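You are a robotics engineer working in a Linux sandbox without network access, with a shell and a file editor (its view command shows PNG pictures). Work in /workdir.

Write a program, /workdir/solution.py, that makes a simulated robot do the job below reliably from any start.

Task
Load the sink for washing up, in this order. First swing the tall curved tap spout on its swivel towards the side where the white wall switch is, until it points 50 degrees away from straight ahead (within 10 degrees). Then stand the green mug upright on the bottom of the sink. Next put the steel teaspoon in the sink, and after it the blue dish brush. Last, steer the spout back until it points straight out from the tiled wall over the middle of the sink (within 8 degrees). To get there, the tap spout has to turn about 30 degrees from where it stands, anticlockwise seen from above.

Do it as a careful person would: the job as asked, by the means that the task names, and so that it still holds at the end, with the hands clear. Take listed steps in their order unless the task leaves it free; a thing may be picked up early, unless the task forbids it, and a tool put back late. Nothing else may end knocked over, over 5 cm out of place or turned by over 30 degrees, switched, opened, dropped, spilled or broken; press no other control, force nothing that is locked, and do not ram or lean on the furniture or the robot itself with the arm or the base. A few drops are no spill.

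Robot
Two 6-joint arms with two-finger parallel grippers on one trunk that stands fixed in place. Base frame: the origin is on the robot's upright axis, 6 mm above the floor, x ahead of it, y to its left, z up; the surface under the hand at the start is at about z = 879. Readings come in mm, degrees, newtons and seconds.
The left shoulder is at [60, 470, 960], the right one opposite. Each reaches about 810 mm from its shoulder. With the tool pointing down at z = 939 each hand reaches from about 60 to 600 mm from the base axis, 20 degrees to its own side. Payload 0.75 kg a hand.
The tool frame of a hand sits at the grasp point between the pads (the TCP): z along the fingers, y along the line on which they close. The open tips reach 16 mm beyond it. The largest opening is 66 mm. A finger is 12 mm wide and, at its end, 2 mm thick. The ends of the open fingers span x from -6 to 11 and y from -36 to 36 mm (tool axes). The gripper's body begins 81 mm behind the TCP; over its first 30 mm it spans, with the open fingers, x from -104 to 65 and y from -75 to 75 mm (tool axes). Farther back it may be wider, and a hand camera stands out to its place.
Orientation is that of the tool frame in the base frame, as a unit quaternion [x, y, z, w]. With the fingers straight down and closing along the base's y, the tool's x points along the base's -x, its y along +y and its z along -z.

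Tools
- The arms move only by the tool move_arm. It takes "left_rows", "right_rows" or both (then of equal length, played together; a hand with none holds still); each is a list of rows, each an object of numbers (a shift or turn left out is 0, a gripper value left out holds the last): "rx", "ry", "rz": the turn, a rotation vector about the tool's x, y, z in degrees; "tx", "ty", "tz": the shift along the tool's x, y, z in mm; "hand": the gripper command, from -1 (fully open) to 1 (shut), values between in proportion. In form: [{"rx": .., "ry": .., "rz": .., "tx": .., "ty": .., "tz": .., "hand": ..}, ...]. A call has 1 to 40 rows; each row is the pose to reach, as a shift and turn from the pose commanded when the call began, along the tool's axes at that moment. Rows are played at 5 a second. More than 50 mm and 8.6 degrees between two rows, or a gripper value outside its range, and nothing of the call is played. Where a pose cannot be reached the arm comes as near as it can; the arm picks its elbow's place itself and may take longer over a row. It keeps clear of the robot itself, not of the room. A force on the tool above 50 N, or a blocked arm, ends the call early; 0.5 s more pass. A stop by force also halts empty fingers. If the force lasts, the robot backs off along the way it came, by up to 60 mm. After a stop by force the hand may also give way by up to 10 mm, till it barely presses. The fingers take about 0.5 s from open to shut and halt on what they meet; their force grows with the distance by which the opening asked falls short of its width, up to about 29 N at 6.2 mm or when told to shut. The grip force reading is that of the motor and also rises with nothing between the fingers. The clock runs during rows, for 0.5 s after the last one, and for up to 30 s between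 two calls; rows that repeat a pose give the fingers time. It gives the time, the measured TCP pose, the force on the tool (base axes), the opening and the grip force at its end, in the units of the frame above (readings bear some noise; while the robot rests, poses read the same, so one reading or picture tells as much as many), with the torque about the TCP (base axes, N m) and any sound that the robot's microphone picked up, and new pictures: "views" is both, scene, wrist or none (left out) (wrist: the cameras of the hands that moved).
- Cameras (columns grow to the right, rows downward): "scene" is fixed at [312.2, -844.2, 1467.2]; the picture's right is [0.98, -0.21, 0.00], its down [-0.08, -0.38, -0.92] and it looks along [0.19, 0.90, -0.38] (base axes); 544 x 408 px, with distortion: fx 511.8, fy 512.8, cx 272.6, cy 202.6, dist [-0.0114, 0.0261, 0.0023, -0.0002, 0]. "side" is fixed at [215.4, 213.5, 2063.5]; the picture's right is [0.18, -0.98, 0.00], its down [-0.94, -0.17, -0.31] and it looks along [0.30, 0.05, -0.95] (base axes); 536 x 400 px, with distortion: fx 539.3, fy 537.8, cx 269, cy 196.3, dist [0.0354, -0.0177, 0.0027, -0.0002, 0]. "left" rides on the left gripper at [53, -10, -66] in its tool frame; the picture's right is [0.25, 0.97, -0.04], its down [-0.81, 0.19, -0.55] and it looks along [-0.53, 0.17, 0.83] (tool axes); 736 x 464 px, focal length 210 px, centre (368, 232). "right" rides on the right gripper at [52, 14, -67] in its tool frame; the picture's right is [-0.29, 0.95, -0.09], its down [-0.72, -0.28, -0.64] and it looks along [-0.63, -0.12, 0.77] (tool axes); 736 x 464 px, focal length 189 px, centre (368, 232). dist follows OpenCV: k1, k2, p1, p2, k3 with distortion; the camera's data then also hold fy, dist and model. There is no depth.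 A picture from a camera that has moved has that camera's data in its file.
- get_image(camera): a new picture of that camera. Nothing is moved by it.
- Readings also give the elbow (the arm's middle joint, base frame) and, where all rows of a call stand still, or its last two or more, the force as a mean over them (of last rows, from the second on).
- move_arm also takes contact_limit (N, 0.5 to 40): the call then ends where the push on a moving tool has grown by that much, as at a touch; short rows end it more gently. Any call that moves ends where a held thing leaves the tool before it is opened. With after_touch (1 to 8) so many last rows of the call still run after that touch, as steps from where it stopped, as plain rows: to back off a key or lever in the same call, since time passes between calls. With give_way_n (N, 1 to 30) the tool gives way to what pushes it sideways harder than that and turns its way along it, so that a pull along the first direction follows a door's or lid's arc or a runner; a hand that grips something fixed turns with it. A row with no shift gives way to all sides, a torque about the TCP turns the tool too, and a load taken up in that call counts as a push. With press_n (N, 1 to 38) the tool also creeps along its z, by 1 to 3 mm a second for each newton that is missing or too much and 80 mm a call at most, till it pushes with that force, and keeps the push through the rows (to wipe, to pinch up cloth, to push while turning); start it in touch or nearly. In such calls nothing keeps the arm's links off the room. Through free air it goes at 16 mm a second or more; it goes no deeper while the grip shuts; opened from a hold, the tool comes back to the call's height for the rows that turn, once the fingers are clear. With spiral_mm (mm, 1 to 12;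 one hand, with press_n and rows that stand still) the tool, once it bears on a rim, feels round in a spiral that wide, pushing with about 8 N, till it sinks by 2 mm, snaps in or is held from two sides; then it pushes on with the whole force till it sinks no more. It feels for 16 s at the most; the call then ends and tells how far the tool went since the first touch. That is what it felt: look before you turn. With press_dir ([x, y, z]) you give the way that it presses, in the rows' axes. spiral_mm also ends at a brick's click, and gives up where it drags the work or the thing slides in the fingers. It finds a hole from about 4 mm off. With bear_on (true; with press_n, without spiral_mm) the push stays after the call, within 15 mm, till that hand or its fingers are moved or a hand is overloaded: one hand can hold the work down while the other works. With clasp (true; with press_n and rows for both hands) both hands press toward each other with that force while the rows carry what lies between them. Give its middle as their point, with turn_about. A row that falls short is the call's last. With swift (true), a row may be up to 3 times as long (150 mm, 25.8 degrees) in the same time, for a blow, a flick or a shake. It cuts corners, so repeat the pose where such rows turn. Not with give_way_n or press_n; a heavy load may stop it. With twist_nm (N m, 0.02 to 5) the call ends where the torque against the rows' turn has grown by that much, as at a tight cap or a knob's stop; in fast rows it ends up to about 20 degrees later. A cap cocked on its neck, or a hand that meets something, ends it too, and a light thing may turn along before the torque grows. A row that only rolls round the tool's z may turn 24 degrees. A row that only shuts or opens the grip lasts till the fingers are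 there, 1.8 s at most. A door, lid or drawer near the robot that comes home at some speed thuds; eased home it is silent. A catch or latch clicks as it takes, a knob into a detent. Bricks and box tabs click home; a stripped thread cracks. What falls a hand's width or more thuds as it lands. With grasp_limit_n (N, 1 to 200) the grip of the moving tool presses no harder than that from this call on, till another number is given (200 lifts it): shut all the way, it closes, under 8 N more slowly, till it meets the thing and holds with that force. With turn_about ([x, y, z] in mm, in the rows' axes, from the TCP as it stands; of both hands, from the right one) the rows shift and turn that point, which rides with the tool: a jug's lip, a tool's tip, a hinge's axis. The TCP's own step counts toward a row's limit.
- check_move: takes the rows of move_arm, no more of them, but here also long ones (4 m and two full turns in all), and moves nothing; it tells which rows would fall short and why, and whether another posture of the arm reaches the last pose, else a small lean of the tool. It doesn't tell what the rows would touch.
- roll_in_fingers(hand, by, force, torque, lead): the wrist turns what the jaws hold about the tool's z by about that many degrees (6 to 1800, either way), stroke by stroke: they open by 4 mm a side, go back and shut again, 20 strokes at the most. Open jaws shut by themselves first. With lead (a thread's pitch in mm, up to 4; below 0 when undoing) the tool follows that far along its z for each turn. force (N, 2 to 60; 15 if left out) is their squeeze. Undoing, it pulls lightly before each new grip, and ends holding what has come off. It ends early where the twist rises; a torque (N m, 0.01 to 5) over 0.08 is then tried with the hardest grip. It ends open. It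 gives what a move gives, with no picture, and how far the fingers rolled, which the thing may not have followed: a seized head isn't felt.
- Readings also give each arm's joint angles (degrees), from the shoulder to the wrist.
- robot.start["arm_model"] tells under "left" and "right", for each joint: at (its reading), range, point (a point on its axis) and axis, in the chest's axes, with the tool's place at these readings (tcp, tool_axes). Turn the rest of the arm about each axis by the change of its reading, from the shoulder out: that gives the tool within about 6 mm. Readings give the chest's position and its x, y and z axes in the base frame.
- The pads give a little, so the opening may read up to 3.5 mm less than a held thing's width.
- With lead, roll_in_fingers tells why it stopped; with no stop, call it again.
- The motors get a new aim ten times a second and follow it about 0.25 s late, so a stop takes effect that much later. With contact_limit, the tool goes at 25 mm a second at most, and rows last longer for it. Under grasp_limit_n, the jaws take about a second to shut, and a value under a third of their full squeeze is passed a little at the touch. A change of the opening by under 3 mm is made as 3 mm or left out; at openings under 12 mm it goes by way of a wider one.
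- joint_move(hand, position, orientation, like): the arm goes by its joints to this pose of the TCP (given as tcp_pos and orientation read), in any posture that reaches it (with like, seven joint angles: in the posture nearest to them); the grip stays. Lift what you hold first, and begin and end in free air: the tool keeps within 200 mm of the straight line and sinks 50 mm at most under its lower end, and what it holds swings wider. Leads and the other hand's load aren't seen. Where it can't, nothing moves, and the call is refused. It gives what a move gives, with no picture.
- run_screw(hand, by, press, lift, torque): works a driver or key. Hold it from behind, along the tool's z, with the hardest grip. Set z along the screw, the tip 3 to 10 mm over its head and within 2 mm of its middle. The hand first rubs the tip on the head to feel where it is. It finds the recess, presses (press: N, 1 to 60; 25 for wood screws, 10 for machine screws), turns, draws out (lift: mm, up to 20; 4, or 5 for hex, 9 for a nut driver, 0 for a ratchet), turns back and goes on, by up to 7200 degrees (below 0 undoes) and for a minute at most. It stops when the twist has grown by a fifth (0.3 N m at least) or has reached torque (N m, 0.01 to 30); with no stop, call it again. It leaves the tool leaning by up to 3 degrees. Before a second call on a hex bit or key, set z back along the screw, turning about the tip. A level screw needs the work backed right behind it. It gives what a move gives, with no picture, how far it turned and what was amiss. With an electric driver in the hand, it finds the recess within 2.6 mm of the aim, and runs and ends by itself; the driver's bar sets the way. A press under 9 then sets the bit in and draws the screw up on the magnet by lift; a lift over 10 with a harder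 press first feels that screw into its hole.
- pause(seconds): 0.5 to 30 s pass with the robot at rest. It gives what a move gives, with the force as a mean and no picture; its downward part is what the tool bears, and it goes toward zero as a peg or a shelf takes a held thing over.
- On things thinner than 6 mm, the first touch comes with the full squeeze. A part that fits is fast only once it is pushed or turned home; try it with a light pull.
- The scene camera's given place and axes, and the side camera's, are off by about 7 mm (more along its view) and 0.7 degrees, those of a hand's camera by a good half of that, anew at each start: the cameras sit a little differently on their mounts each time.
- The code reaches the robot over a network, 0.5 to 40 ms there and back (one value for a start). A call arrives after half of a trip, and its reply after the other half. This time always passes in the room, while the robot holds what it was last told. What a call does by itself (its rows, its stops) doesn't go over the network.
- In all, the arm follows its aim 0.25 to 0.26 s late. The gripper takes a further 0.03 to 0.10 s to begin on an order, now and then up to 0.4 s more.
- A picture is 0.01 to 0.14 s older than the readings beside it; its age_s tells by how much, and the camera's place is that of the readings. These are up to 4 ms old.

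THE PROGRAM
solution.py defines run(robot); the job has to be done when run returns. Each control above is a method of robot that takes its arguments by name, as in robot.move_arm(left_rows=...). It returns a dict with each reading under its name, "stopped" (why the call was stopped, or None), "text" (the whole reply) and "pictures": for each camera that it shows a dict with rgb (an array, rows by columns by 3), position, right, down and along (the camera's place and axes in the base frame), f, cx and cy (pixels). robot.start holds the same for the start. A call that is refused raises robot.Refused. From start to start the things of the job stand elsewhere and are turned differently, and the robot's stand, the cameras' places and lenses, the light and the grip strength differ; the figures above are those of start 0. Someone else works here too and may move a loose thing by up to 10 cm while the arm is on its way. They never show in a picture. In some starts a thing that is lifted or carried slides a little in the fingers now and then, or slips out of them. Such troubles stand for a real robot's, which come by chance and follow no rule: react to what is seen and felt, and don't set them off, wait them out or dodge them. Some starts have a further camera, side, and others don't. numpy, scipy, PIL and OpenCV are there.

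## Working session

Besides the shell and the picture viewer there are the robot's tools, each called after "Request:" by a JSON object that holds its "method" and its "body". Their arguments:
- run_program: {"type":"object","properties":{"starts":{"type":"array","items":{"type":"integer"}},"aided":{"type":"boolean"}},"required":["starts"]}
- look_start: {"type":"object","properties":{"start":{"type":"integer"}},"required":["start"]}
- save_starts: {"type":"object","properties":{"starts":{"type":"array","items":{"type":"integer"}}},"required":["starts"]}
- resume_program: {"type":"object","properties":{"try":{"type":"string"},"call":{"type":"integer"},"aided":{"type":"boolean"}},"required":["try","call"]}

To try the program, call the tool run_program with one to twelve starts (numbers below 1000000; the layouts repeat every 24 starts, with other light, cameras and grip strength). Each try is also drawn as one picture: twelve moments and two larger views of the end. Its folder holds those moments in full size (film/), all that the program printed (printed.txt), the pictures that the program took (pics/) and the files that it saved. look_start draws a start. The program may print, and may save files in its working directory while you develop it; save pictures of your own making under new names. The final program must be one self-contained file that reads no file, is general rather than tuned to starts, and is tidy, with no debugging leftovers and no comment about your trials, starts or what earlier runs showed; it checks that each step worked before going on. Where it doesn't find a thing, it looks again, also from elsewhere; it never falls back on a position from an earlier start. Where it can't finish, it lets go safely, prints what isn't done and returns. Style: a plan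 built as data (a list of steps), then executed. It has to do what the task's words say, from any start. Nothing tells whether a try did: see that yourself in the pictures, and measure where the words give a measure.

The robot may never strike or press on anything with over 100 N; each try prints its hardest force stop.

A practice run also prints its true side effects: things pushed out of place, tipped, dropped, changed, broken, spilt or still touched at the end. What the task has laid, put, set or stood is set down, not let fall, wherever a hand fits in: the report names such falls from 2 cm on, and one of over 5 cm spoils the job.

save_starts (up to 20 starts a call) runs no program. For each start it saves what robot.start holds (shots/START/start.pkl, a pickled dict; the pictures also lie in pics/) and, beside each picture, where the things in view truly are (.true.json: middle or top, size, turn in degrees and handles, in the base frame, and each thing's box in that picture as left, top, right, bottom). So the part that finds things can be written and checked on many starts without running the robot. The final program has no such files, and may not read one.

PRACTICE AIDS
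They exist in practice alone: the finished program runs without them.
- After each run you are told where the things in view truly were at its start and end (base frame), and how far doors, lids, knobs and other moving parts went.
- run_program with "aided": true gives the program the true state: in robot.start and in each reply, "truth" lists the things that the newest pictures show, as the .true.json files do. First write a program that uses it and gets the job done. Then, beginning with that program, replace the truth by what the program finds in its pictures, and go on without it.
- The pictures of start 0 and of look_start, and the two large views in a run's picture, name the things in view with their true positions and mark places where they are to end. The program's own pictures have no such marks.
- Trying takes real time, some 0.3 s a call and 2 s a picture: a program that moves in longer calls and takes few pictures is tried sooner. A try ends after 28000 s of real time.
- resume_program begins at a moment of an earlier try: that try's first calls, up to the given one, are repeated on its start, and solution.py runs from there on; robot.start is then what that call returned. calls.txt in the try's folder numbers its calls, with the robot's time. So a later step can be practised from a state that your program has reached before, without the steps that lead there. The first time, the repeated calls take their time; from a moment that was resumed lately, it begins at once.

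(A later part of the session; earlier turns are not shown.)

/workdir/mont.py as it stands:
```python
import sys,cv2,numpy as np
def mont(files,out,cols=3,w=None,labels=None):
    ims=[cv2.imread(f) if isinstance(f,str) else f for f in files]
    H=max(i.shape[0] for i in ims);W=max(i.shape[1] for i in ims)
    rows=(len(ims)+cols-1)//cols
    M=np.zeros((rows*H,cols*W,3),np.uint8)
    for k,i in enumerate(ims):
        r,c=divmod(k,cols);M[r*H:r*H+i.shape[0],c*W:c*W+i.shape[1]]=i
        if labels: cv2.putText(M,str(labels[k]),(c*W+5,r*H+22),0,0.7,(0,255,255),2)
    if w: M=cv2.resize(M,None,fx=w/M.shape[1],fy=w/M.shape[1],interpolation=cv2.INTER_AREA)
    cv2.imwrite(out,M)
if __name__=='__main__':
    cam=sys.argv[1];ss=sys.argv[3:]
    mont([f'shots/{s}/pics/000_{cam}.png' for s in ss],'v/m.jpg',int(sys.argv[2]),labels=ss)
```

View /workdir/v/m.jpg

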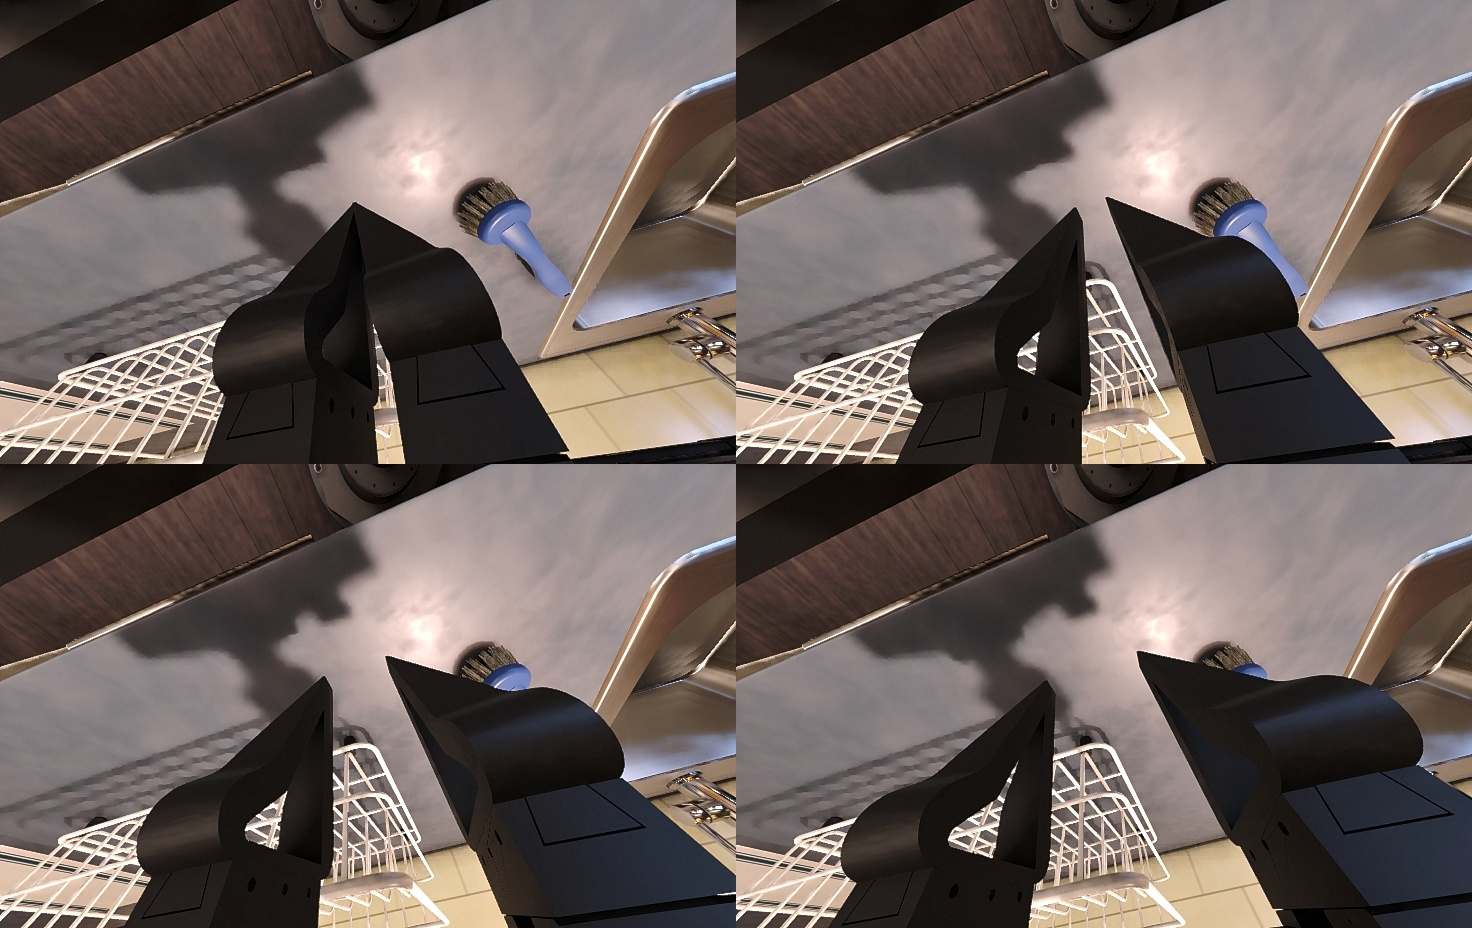

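```bash
cd /workdir; cat > dev.py <<'E'
import pickle,json,numpy as np,cv2,os,glob
from scipy.spatial.transform import Rotation as Rot
from mont import mont
np.set_printoptions(precision=1,suppress=True,linewidth=160)
def load(s):
    st=pickle.load(open(f'shots/{s}/start.pkl','rb'))
    return st,tdict(json.load(open(f'shots/{s}/pics/000_scene.true.json'))['things'])
def tdict(L):
    T={}
    for t in L:
        if t['name']=='mug' and t['centre'][2]>1350: continue
        T[t['name']]=t
    return T
def true_K(T):
    s=np.array(T['sink bowl inside']['top']);p=np.array(T['tap spout']['pivot'])
    yaw=np.arctan2(*(p-s)[1::-1])
    K=np.eye(4);K[:3,:3]=Rot.from_euler('z',yaw).as_matrix();K[:3,3]=s+[0,0,170]
    return K
def proj(c,P):
    Q=(P-c['position'])@np.array([c['right'],c['down'],c['along']]).T
    x,y=Q[...,0]/Q[...,2],Q[...,1]/Q[...,2]
    if 'dist' in c:
        k1,k2,p1,p2,k3=c['dist'];r=x*x+y*y;g=1+k1*r+k2*r*r+k3*r**3
        x,y=x*g+2*p1*x*y+p2*(r+2*x*x),y*g+p1*(r+2*y*y)+2*p2*x*y
    return np.stack([c['cx']+c['f']*x,c['cy']+c.get('fy',c['f'])*y],-1)
def ap(T,P): return np.asarray(P)@T[:3,:3].T+T[:3,3]
def sample(c,P):
    uv=proj(c,P).astype(np.float32)-0.5
    return cv2.remap(np.ascontiguousarray(c['rgb'][...,::-1]),uv[...,0],uv[...,1],cv2.INTER_CUBIC)
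E
cat > a.py <<'E'
from dev import *
ims=[]
for s in range(24):
    st,T=load(s);K=true_K(T);Ki=np.linalg.inv(K)
    print(s,K[:3,3],round(np.degrees(np.arctan2(K[1,0],K[0,0])),1),T['sink bowl inside']['yaw']+90,ap(Ki,T['tap spout']['pivot']),ap(Ki,T['tap spout']['handles'][0]),*[ap(Ki,T[n]['centre'])[:2].round() for n in ('mug','teaspoon','dish brush','dish rack','surface spray') if n in T])
for s in (2,19,13,16):
    st,T=load(s);K=true_K(T)
    X,Y=np.meshgrid(np.arange(400,-400,-1),np.arange(450,-450,-1),indexing='ij')
    im=sample(st['pictures']['side'],ap(K,np.stack([X,Y,0*X],-1)))
    for i in range(0,800,50):
        for j in range(0,900,50): cv2.circle(im,(j,i),1 if (i,j)!=(400,450) else 4,(0,0,255),-1)
    ims.append(im)
mont(ims,'v/m.jpg',2)
E
python3 a.py
```

```text
0 [570. 254. 879.] -0.2 0.0 [235.   0.  93.] [ 57.3 -64.8 236. ] [-175.  381.] [ 29. 357.] [ -97. -352.] [  -5. -724.]
1 [ 603. -172.  885.] -6.9 -7.0 [234.7  -0.   93. ] [ 56.1 -64.8 236. ] [-254.  371.] [-131.  380.] [-175. -355.]
2 [536.  53. 880.] 0.7 1.0 [235.   0.  92.] [ 56.2 -64.7 235. ] [-178.  347.] [  7. 388.] [-131. -384.] [ -39. -724.]
3 [604. 346. 879.] 7.1 7.0 [235.8   0.   93. ] [ 56.5 -64.4 236. ] [-243.  378.] [ 25. 357.] [-115. -445.]
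4 [ 643. -199.  883.] -4.6 -5.0 [234.8   0.   93. ] [ 56.5 -65.6 236. ] [-228.  319.] [-19. 395.] [-270. -483.]
5 [ 589. -118.  876.] -4.2 -4.0 [234.6   0.   92. ] [ 55.9 -65.1 235. ] [-121.  312.] [ 78. 417.] [-117. -429.]
6 [573. -80. 882.] 5.4 5.0 [235.   0.  92.] [ 56.2 -64.5 236. ] [-254.  380.] [-39. 329.] [-200. -374.] [ 74. 745.]
7 [ 590. -116.  875.] -4.2 -4.0 [234.6   0.   93. ] [ 56.9 -65.1 236. ] [-226.  311.] [ -2. 301.] [ -42. -351.]
8 [ 563. -166.  895.] -1.0 -1.0 [235.  -0.  93.] [ 57.1 -65.  235. ] [-222.  376.] [-37. 362.] [-171. -339.]
9 [ 608. -226.  885.] 5.9 6.0 [235.2   0.   93. ] [ 56.7 -65.1 236. ] [-227.  375.] [-46. 421.] [-170. -337.] [157. 691.]
10 [ 611. -124.  877.] -1.2 -1.0 [235.1   0.   92. ] [ 56.4 -64.8 235. ] [-227.  336.] [-94. 336.] [-100. -369.]
11 [583. -95. 892.] 0.7 1.0 [235.   0.  92.] [ 57.2 -65.7 235. ] [-245.  325.] [ 99. 420.] [-194. -431.]
12 [ 616. -136.  878.] 6.6 7.0 [234.6   0.   93. ] [ 55.9 -64.9 236. ] [-263.  360.] [-121.  455.] [-115. -301.] [ 96. 675.]
13 [ 561. -157.  885.] -2.9 -3.0 [235.3   0.   93. ] [ 57.4 -65.2 236. ] [-85. 356.] [ 62. 455.] [ -30. -368.] [ 71. 731.]
14 [537. 406. 892.] 4.6 5.0 [234.8   0.   93. ] [ 55.9 -64.7 236. ] [-90. 313.] [ 52. 488.] [  22. -386.]
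15 [ 544. -111.  877.] 1.5 1.0 [235.1   0.   92. ] [ 56.4 -64.5 235. ] [-170.  304.] [ 60. 381.] [-114. -363.]
16 [563. 353. 882.] 3.4 4.0 [235.4   0.   93. ] [ 57.2 -65.5 236. ] [-133.  369.] [ 18. 356.] [ -34. -371.]
17 [ 585. -118.  890.] -1.5 -2.0 [234.1   0.   93. ] [ 55.7 -64.6 236. ] [-105.  394.] [ 43. 378.] [-216. -357.]
18 [534. 272. 876.] 2.9 3.0 [234.3   0.   92. ] [ 56.7 -65.  235. ] [-205.  338.] [ 89. 456.] [  22. -413.] [  76. -724.]
19 [589. -71. 884.] 0.2 0.0 [235.   0.  93.] [ 55.7 -65.2 236. ] [ 23. 334.] [ 64. 464.] [-183. -387.] [ 65. 734.]
20 [ 561. -114.  884.] -4.6 -5.0 [234.8   0.   92. ] [ 56.5 -65.6 235. ] [-213.  322.] [-15. 494.] [-197. -373.]
21 [542. -70. 875.] -2.4 -3.0 [235.2   0.   93. ] [ 56.8 -64.6 236. ] [-148.  432.] [-46. 316.] [ -44. -380.]
22 [ 552. -233.  890.] 0.0 0.0 [235.   0.  92.] [ 56. -65. 236.] [-213.  336.] [  8. 335.] [-201. -422.] [113. 811.]
23 [ 606. -197.  894.] -6.3 -6.0 [235.4  -0.   93. ] [ 56.5 -65.2 236. ] [-246.  362.] [-35. 380.] [-195. -398.]
```

View /workdir/v/m.jpg

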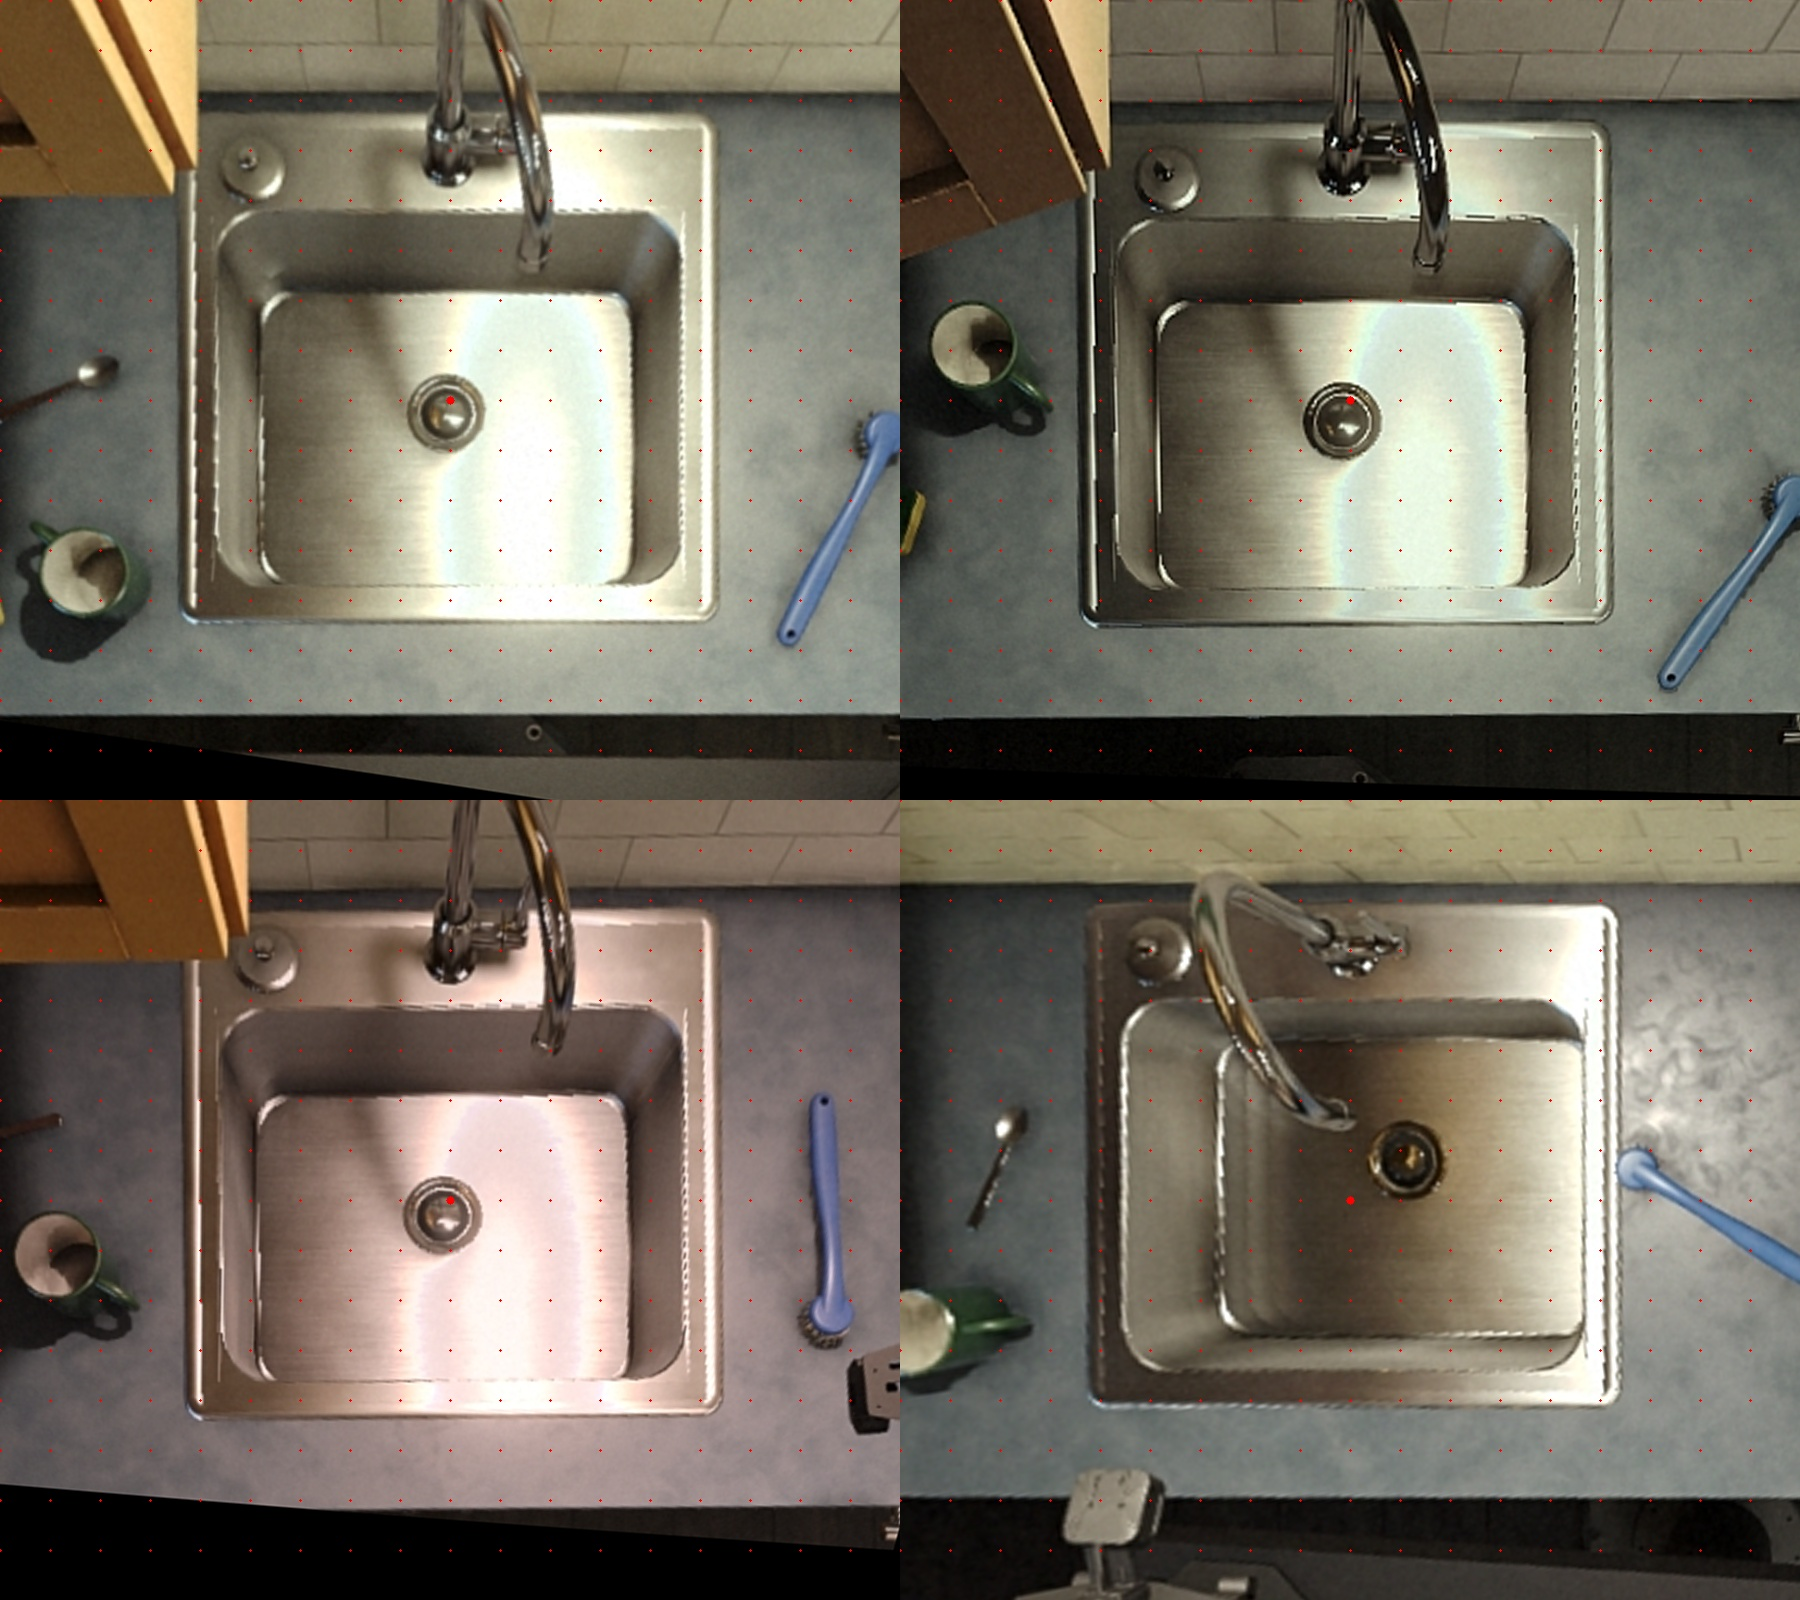

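```bash
cd /workdir; cat > kin0.py <<'E'
import numpy as np
from scipy.spatial.transform import Rotation as Rot
def pose(R=np.eye(3),p=(0,0,0)):
    T=np.eye(4);T[:3,:3]=R;T[:3,3]=p;return T
def rot(ax,deg):
    c,s=np.cos(np.radians(deg)),np.sin(np.radians(deg));i,j=[(1,2),(2,0),(0,1)]['xyz'.index(ax)]
    T=np.eye(4);T[i,i]=T[j,j]=c;T[j,i]=s;T[i,j]=-s;return T
def shift(x=0,y=0,z=0): return pose(p=(x,y,z))
SH={'left':np.array([60,470,959.9]),'right':np.array([60,-470,959.9])}
def joints(h,r):
    q=np.delete(np.array(r[h+'_joint angles'],float),2)
    return q*[-1,1,1,-1,1,-1] if h=='left' else q
def fk(h,q):
    return shift(*SH[h])@rot('z',q[0])@rot('y',q[1])@shift(59.55,0,300)@rot('y',q[2]-90)@shift(300)@rot('x',q[3])@rot('y',q[4])@rot('x',q[5])@shift(199.8)@rot('y',90)
def down(h,p,yaw,tilt):
    d=np.array(p)-SH[h];az=np.degrees(np.arctan2(d[1],d[0]))
    return shift(*p)@rot('z',az)@rot('y',180-tilt)@rot('z',yaw)
E
cat kin0.py > solution.py; cat >> solution.py <<'E'
import pickle
def run(robot):
    log=[('start',{},robot.start)]
    T={t['name']:t for t in robot.start['truth']}
    s=np.array(T['sink bowl inside']['top']);p=np.array(T['tap spout']['pivot'])
    K=shift(*(s+[0,0,170]))@rot('z',np.degrees(np.arctan2(*(p-s)[1::-1])))
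    rng=np.random.default_rng(int(s[0]))
    robot.move_arm(left_rows=[{'hand':1}],right_rows=[{'hand':1}])
    for h,sg in(('left',1),('right',-1)):
        n=0
        for _ in range(3000):
            pk=[rng.uniform(-330,-130),sg*rng.uniform(-50,450),rng.uniform(150,210),1]
            P=down(h,(K@pk)[:3],rng.uniform(-100,100),rng.uniform(-10,30))
            w=(P@[0,0,-200,1])[:3]
            if not 300<np.linalg.norm(w-SH[h])<590: continue
            try: r=robot.joint_move(hand=h,position=P[:3,3].tolist(),orientation=Rot.from_matrix(P[:3,:3]).as_quat().tolist())
            except robot.Refused as e: print(e);continue
            r['pictures']=robot.get_image(camera=h)['pictures']
            if n%4==0:
                for c in('scene','side'): r['pictures'].update(robot.get_image(camera=c)['pictures'])
            log.append((h,P,r));n+=1
            if n==12:break
        robot.joint_move(hand=h,position=[260,sg*560,1100],orientation=[0,1,0,0])
    pickle.dump(log,open('log.pkl','wb'))
E
```

```text
(no output)
```

Request:
{"method": "run_program", "body": {"starts": [2,19,0,7], "aided": true}}

```text
start 2: the program ran to its end; ended at 51 s after 63 calls; force stops 0; side effects: none; picture: runs/004_start2/film.png
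truly, at the start (base frame, mm): tap spout middle [698.0, 28.0, 1152.0], turned to 20.0 degrees (shut 0.0, open 60.0); mug middle [354.0, 398.0, 926.0], turned 85.0 degrees; sink bowl inside top [536.0, 53.0, 710.0], turned -89.0 degrees; teaspoon middle [538.0, 441.0, 883.0], turned -156.0 degrees; dish brush middle [410.0, -333.0, 899.0], turned -24.0 degrees; sponge middle [324.0, 545.0, 896.0]; dish rack middle [506.0, -671.0, 942.0], turned -89.0 degrees
truly, at the end (base frame, mm): tap spout middle [698.0, 28.0, 1152.0], turned to 20.0 degrees (shut 0.0, open 60.0); mug middle [354.0, 398.0, 926.0], turned 85.0 degrees; sink bowl inside top [536.0, 53.0, 710.0], turned -89.0 degrees; teaspoon middle [538.0, 441.0, 883.0], turned -156.0 degrees; dish brush middle [410.0, -333.0, 899.0], turned -24.0 degrees; sponge middle [324.0, 545.0, 896.0]; dish rack middle [506.0, -671.0, 942.0], turned -89.0 degrees
truly, parts that move: tap spout turns from 0 (shut) to 60 (open) degrees: 20 at the start, 20 to 20 on the way, 20 at the end; dishwasher program dial turns from 0 (shut) to 240 (open) degrees: 0 at the start, 0 to 0 on the way, 0 at the end; tap lever turns from 0 (shut) to 40 (open) degrees: 0 at the start, 0 to 0 on the way, 0 at the end

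start 19: the program ran to its end; ended at 47 s after 63 calls; force stops 0; side effects: none; picture: runs/004_start19/film.png
truly, at the start (base frame, mm): tap spout middle [751.0, -97.0, 1157.0], turned to 20.0 degrees (shut 0.0, open 60.0); mug middle [611.0, 263.0, 930.0], turned -91.0 degrees; sink bowl inside top [589.0, -71.0, 714.0], turned -90.0 degrees; teaspoon middle [651.0, 393.0, 888.0], turned -81.0 degrees; dish brush middle [408.0, -459.0, 904.0], turned -33.0 degrees; sponge middle [479.0, 404.0, 901.0]; surface spray trigger middle [626.0, 689.0, 1110.0], turned to -0.0 degrees (shut 0.0, open 20.0); surface spray middle [651.0, 663.0, 1019.0], turned -47.0 degrees
truly, at the end (base frame, mm): tap spout middle [751.0, -97.0, 1157.0], turned to 20.0 degrees (shut 0.0, open 60.0); mug middle [611.0, 263.0, 930.0], turned -91.0 degrees; sink bowl inside top [589.0, -71.0, 714.0], turned -90.0 degrees; teaspoon middle [651.0, 393.0, 888.0], turned -81.0 degrees; dish brush middle [408.0, -459.0, 904.0], turned -33.0 degrees; sponge middle [479.0, 404.0, 901.0]; surface spray trigger middle [626.0, 689.0, 1110.0], turned to -0.0 degrees (shut 0.0, open 20.0); dishwasher program dial middle [290.0, -774.0, 765.0], turned to 0.0 degrees (shut 0.0, open 240.0); surface spray middle [651.0, 663.0, 1019.0], turned -47.0 degrees
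truly, parts that move: tap spout turns from 0 (shut) to 60 (open) degrees: 20 at the start, 20 to 20 on the way, 20 at the end; surface spray trigger turns from 0 (shut) to 20 (open) degrees: -0 at the start, -0 to -0 on the way, -0 at the end; dishwasher program dial turns from 0 (shut) to 240 (open) degrees: 0 at the start, 0 to 0 on the way, 0 at the end; tap lever turns from 0 (shut) to 40 (open) degrees: 0 at the start, 0 to 0 on the way, 0 at the end; top sink counter drawer slides from 0 (shut) to 475 (open) mm: 0 at the start, 0 to 0 on the way, 0 at the end

start 0: the program ran to its end; ended at 47 s after 63 calls; force stops 0; side effects: none; picture: runs/004_start0/film.png
truly, at the start (base frame, mm): tap spout middle [732.0, 227.0, 1151.0], turned to 20.0 degrees (shut 0.0, open 60.0); mug middle [397.0, 636.0, 925.0], turned 106.0 degrees; sink bowl inside top [570.0, 254.0, 709.0], turned -90.0 degrees; teaspoon middle [601.0, 611.0, 883.0], turned -33.0 degrees; dish brush middle [472.0, -98.0, 899.0], turned -148.0 degrees; dish rack middle [562.0, -470.0, 942.0], turned -90.0 degrees
truly, at the end (base frame, mm): tap spout middle [732.0, 227.0, 1151.0], turned to 20.0 degrees (shut 0.0, open 60.0); mug middle [397.0, 636.0, 925.0], turned 106.0 degrees; sink bowl inside top [570.0, 254.0, 709.0], turned -90.0 degrees; teaspoon middle [601.0, 611.0, 883.0], turned -33.0 degrees; dish brush middle [472.0, -98.0, 899.0], turned -148.0 degrees; sponge middle [334.0, 780.0, 895.0]; dishwasher program dial middle [267.0, -448.0, 760.0], turned to 0.0 degrees (shut 0.0, open 240.0); dish rack middle [562.0, -470.0, 942.0], turned -90.0 degrees
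truly, parts that move: tap spout turns from 0 (shut) to 60 (open) degrees: 20 at the start, 20 to 20 on the way, 20 at the end; tap lever turns from 0 (shut) to 40 (open) degrees: 0 at the start, 0 to 0 on the way, 0 at the end; dishwasher program dial turns from 0 (shut) to 240 (open) degrees: 0 at the start, 0 to 0 on the way, 0 at the end

start 7: the program ran to its end; ended at 49 s after 63 calls; force stops 0; side effects: none; picture: runs/004_start7/film.png
truly, at the start (base frame, mm): tap spout middle [749.0, -154.0, 1148.0], turned to 20.0 degrees (shut 0.0, open 60.0); mug middle [387.0, 211.0, 921.0], turned -64.0 degrees; sink bowl inside top [590.0, -116.0, 705.0], turned -94.0 degrees; teaspoon middle [610.0, 184.0, 879.0], turned 87.0 degrees; dish brush middle [523.0, -463.0, 895.0], turned 25.0 degrees; sponge middle [498.0, 361.0, 892.0]
truly, at the end (base frame, mm): tap spout middle [749.0, -154.0, 1148.0], turned to 20.0 degrees (shut 0.0, open 60.0); mug middle [387.0, 211.0, 921.0], turned -64.0 degrees; sink bowl inside top [590.0, -116.0, 705.0], turned -94.0 degrees; teaspoon middle [610.0, 184.0, 879.0], turned 87.0 degrees; dish brush middle [523.0, -463.0, 895.0], turned 25.0 degrees; sponge middle [498.0, 361.0, 892.0]; dishwasher program dial middle [238.0, -795.0, 756.0], turned to 0.0 degrees (shut 0.0, open 240.0)
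truly, parts that move: tap spout turns from 0 (shut) to 60 (open) degrees: 20 at the start, 20 to 20 on the way, 20 at the end; top sink counter drawer slides from 0 (shut) to 475 (open) mm: 0 at the start, 0 to 0 on the way, 0 at the end; tap lever turns from 0 (shut) to 40 (open) degrees: 0 at the start, 0 to 0 on the way, 0 at the end; dishwasher program dial turns from 0 (shut) to 240 (open) degrees: 0 at the start, 0 to 0 on the way, 0 at the end
```

```bash
cd /workdir; cat > a.py <<'E'
from dev import *
from kin0 import *
L=pickle.load(open('runs/004_start2/log.pkl','rb'));K=true_K(tdict(L[0][2]['truth']))
segs=[]
def rect(x0,x1,y,z):
    c=[(x0,-y,z),(x1,-y,z),(x1,y,z),(x0,y,z)]
    for i in range(4): segs.append((c[i],c[i-1]))
rect(-215,290,265,0);rect(-185,185,230,0);rect(-173,173,218,-170);rect(-305,310,900,0)
P=np.concatenate([np.linspace(a,b,40) for a,b in segs])
ims=[]
for h,C,r in L[1:]:
    F=fk(h,joints(h,r));R=Rot.from_quat(r[h+'_orientation'])
    if len(ims)%3==0: print(h,joints(h,r),F[:3,3]-r[h+'_tcp_pos'],np.degrees((R.inv()*Rot.from_matrix(F[:3,:3])).as_rotvec()),'cmd err',r[h+'_tcp_pos']-C[:3,3],np.degrees((R*Rot.from_matrix(C[:3,:3]).inv()).as_rotvec()),r[h+'_force'])
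    c=r['pictures'][h];im=c['rgb'][...,::-1].copy();W=ap(K,P);W=W[(W-c['position'])@c['along']>20]
    for u in proj(c,W): cv2.circle(im,tuple(u.astype(int)),1,(0,0,255),-1)
    ims.append(im)
mont(ims[0:6]+ims[12:15],'v/m.jpg',3)
E
python3 a.py
```

```text
left [-65.9  21.6  65.6  -0.   95.   67. ] [ 0.1 -0.2 -0.1] [-0.1  0.1  0.1] cmd err [-0.2  3.7 -5.7] [1.2 0.6 0.2] [-7.9, 17.6, -6.0]
left [-46.7  -5.1  97.8  -0.   90.4 -41.9] [-0.4  0.1 -0.6] [-0.1  0.2  0.1] cmd err [ 1.2 -2.9 -8.9] [ 1.3  1.1 -0.4] [10.3, -10.5, 5.9]
left [-54.9  28.   56.8   0.1  99.2  82.5] [-0.  -0.1  0.5] [-0.   0.1 -0. ] cmd err [ 0.4  2.2 -6.3] [0.7 0.4 0.5] [-12.1, 19.4, -9.1]
left [-55.7   7.5  79.7  -0.   76.4  36.9] [-0.2 -0.1  0.1] [-0.   0.1  0.2] cmd err [ 0.2  2.3 -6.5] [0.7 0.6 0.4] [-8.8, 13.3, -8.4]
right [ 50.5 -27.2 121.6  -0.2  59.2 -54.3] [0.1 0.  0.1] [ 0.  -0.  -0.1] cmd err [ 2.   0.5 -6.9] [-1.2  1.1 -0.7] [7.6, 7.8, 6.1]
right [ 48.9  29.7  50.8   0.  103.3  65.7] [ 0.  -0.1  0.1] [ 0.   0.1 -0.1] cmd err [-1.7  0.2 -6.1] [-0.6  0.4  0.5] [-16.8, -19.0, -9.8]
right [ 22.4 -22.8 120.2   0.   63.2  49.5] [ 0.2 -0.1  0.2] [ 0. -0. -0.] cmd err [ 0.3  1.4 -6.6] [-0.5  1.5  0. ] [10.6, 5.9, 4.8]
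right [60.6 -0.9 95.7  0.2 75.3 91.5] [ 0.1  0.1 -0.3] [ 0.   0.1 -0. ] cmd err [-0.2 -3.5 -4.6] [-0.4  0.3  0. ] [-6.8, -11.9, -6.8]
```

View /workdir/v/m.jpg

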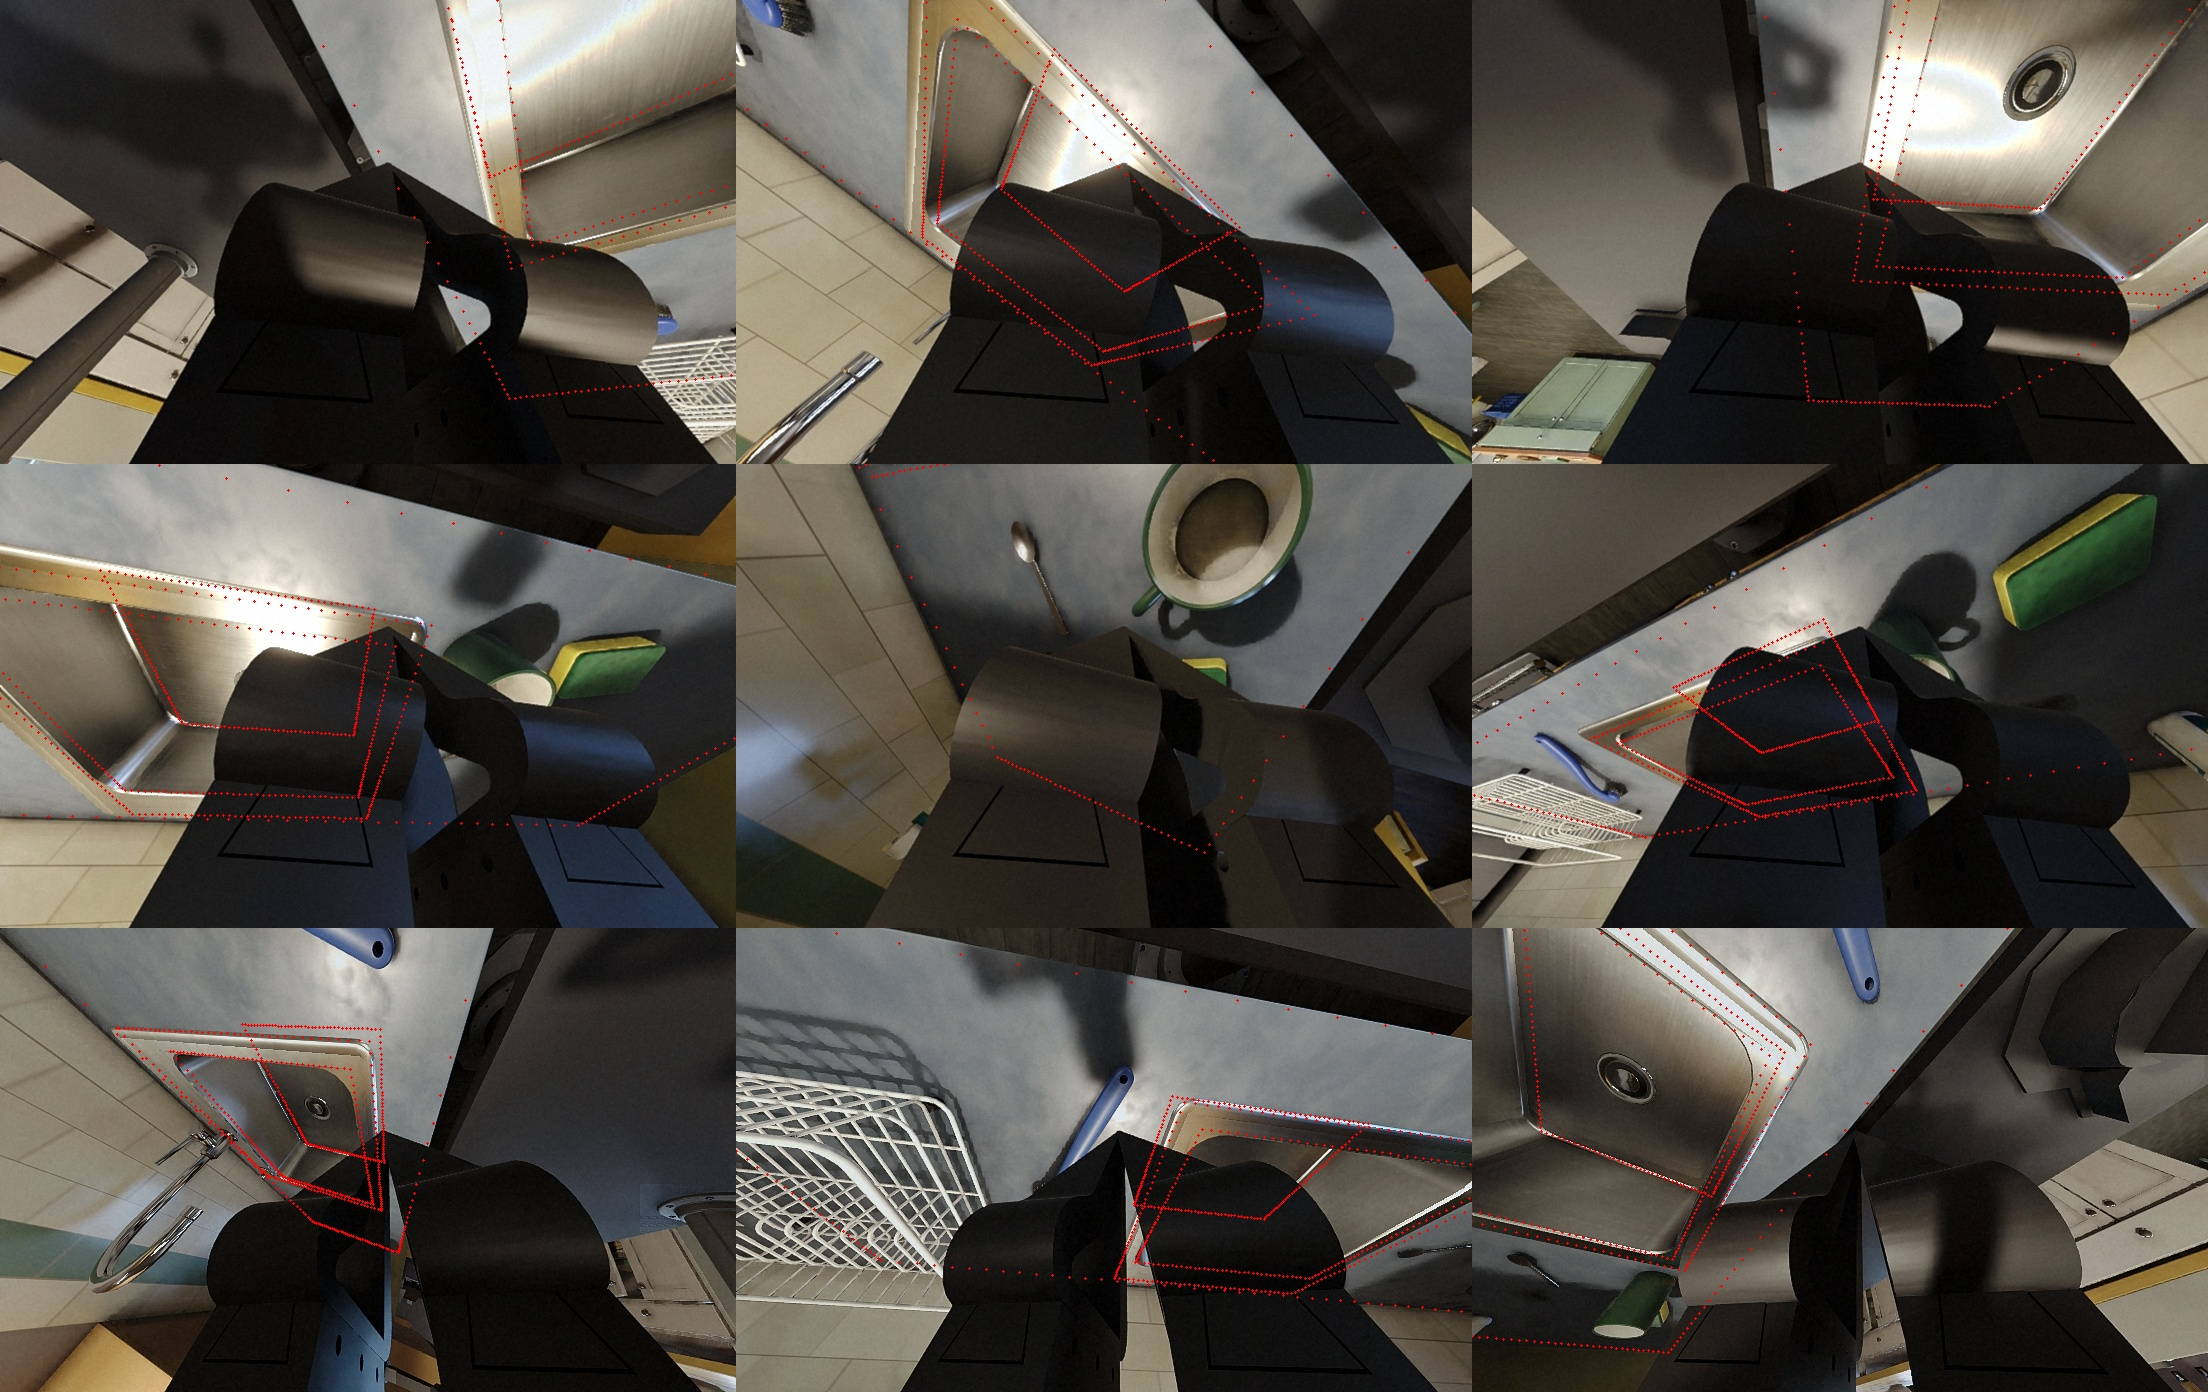

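```bash
cd /workdir; cat > a.py <<'E'
from dev import *
st,T=load(0);c=st['pictures']['right'];Rt=Rot.from_quat(st['right_orientation']).as_matrix()
o=Rt.T@(c['position']-st['right_tcp_pos']);Rc=Rt.T@np.array([c['right'],c['down'],c['along']]).T
def tri(u0,u1,dy):
    A=np.zeros((3,3));b=np.zeros(3)
    for u,oo in((u0,o),(u1,o-[0,dy,0])):
        d=Rc@[(u[0]-368)/c['f'],(u[1]-232)/c['f'],1];d/=np.linalg.norm(d);M=np.eye(3)-np.outer(d,d);A+=M;b+=M@oo
    return np.linalg.solve(A,b)
for n,a,b,s in[('tip+',(355,202),(403,187),1),('tip-',(355,202),(311,218),-1),('bulge low+',(502,337),(686,292),1),('bulge top+',(455,250),(575,221),1),('base+',(478,338),(650,302),1),('bulge-',(213,350),(109,345),-1),('bulgetop-',(262,292),(175,297),-1),('base-',(222,400),(112,392),-1),('neck-',(277,285),(197,288),-1),('inner+',(383,360),(500,330),1)]:
    print(n,tri(a,b,s*24.5))
ims=[]
for s in (2,7,9,12):
    st,T=load(s);K=true_K(T)
    Z,Y=np.meshgrid(np.arange(550,-50,-1),np.arange(500,-500,-1),indexing='ij')
    im=sample(st['pictures']['scene' if s==2 else 'side'],ap(K,np.stack([310+0*Y,Y,Z],-1)))
    for i in range(0,600,50):
        for j in range(0,1000,50): cv2.circle(im,(j,i),1 if (i,j)!=(550,500) else 4,(0,0,255),-1)
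    ims.append(im)
mont(ims,'v/m.jpg',2)
E
python3 a.py
```

```text
tip+ [ 4.1  1.5 16. ]
tip- [ 3.4  1.5 16.3]
bulge low+ [ 16.1  26.2 -56. ]
bulge top+ [ 15.4  27.3 -38.3]
base+ [ 14.1  23.4 -55.3]
bulge- [ 27.8 -14.5 -51.7]
bulgetop- [ 22.7 -15.9 -38.7]
base- [ 23.4 -13.7 -57.2]
neck- [ 19.9 -15.2 -34.9]
inner+ [  5.1   5.6 -52.6]
```

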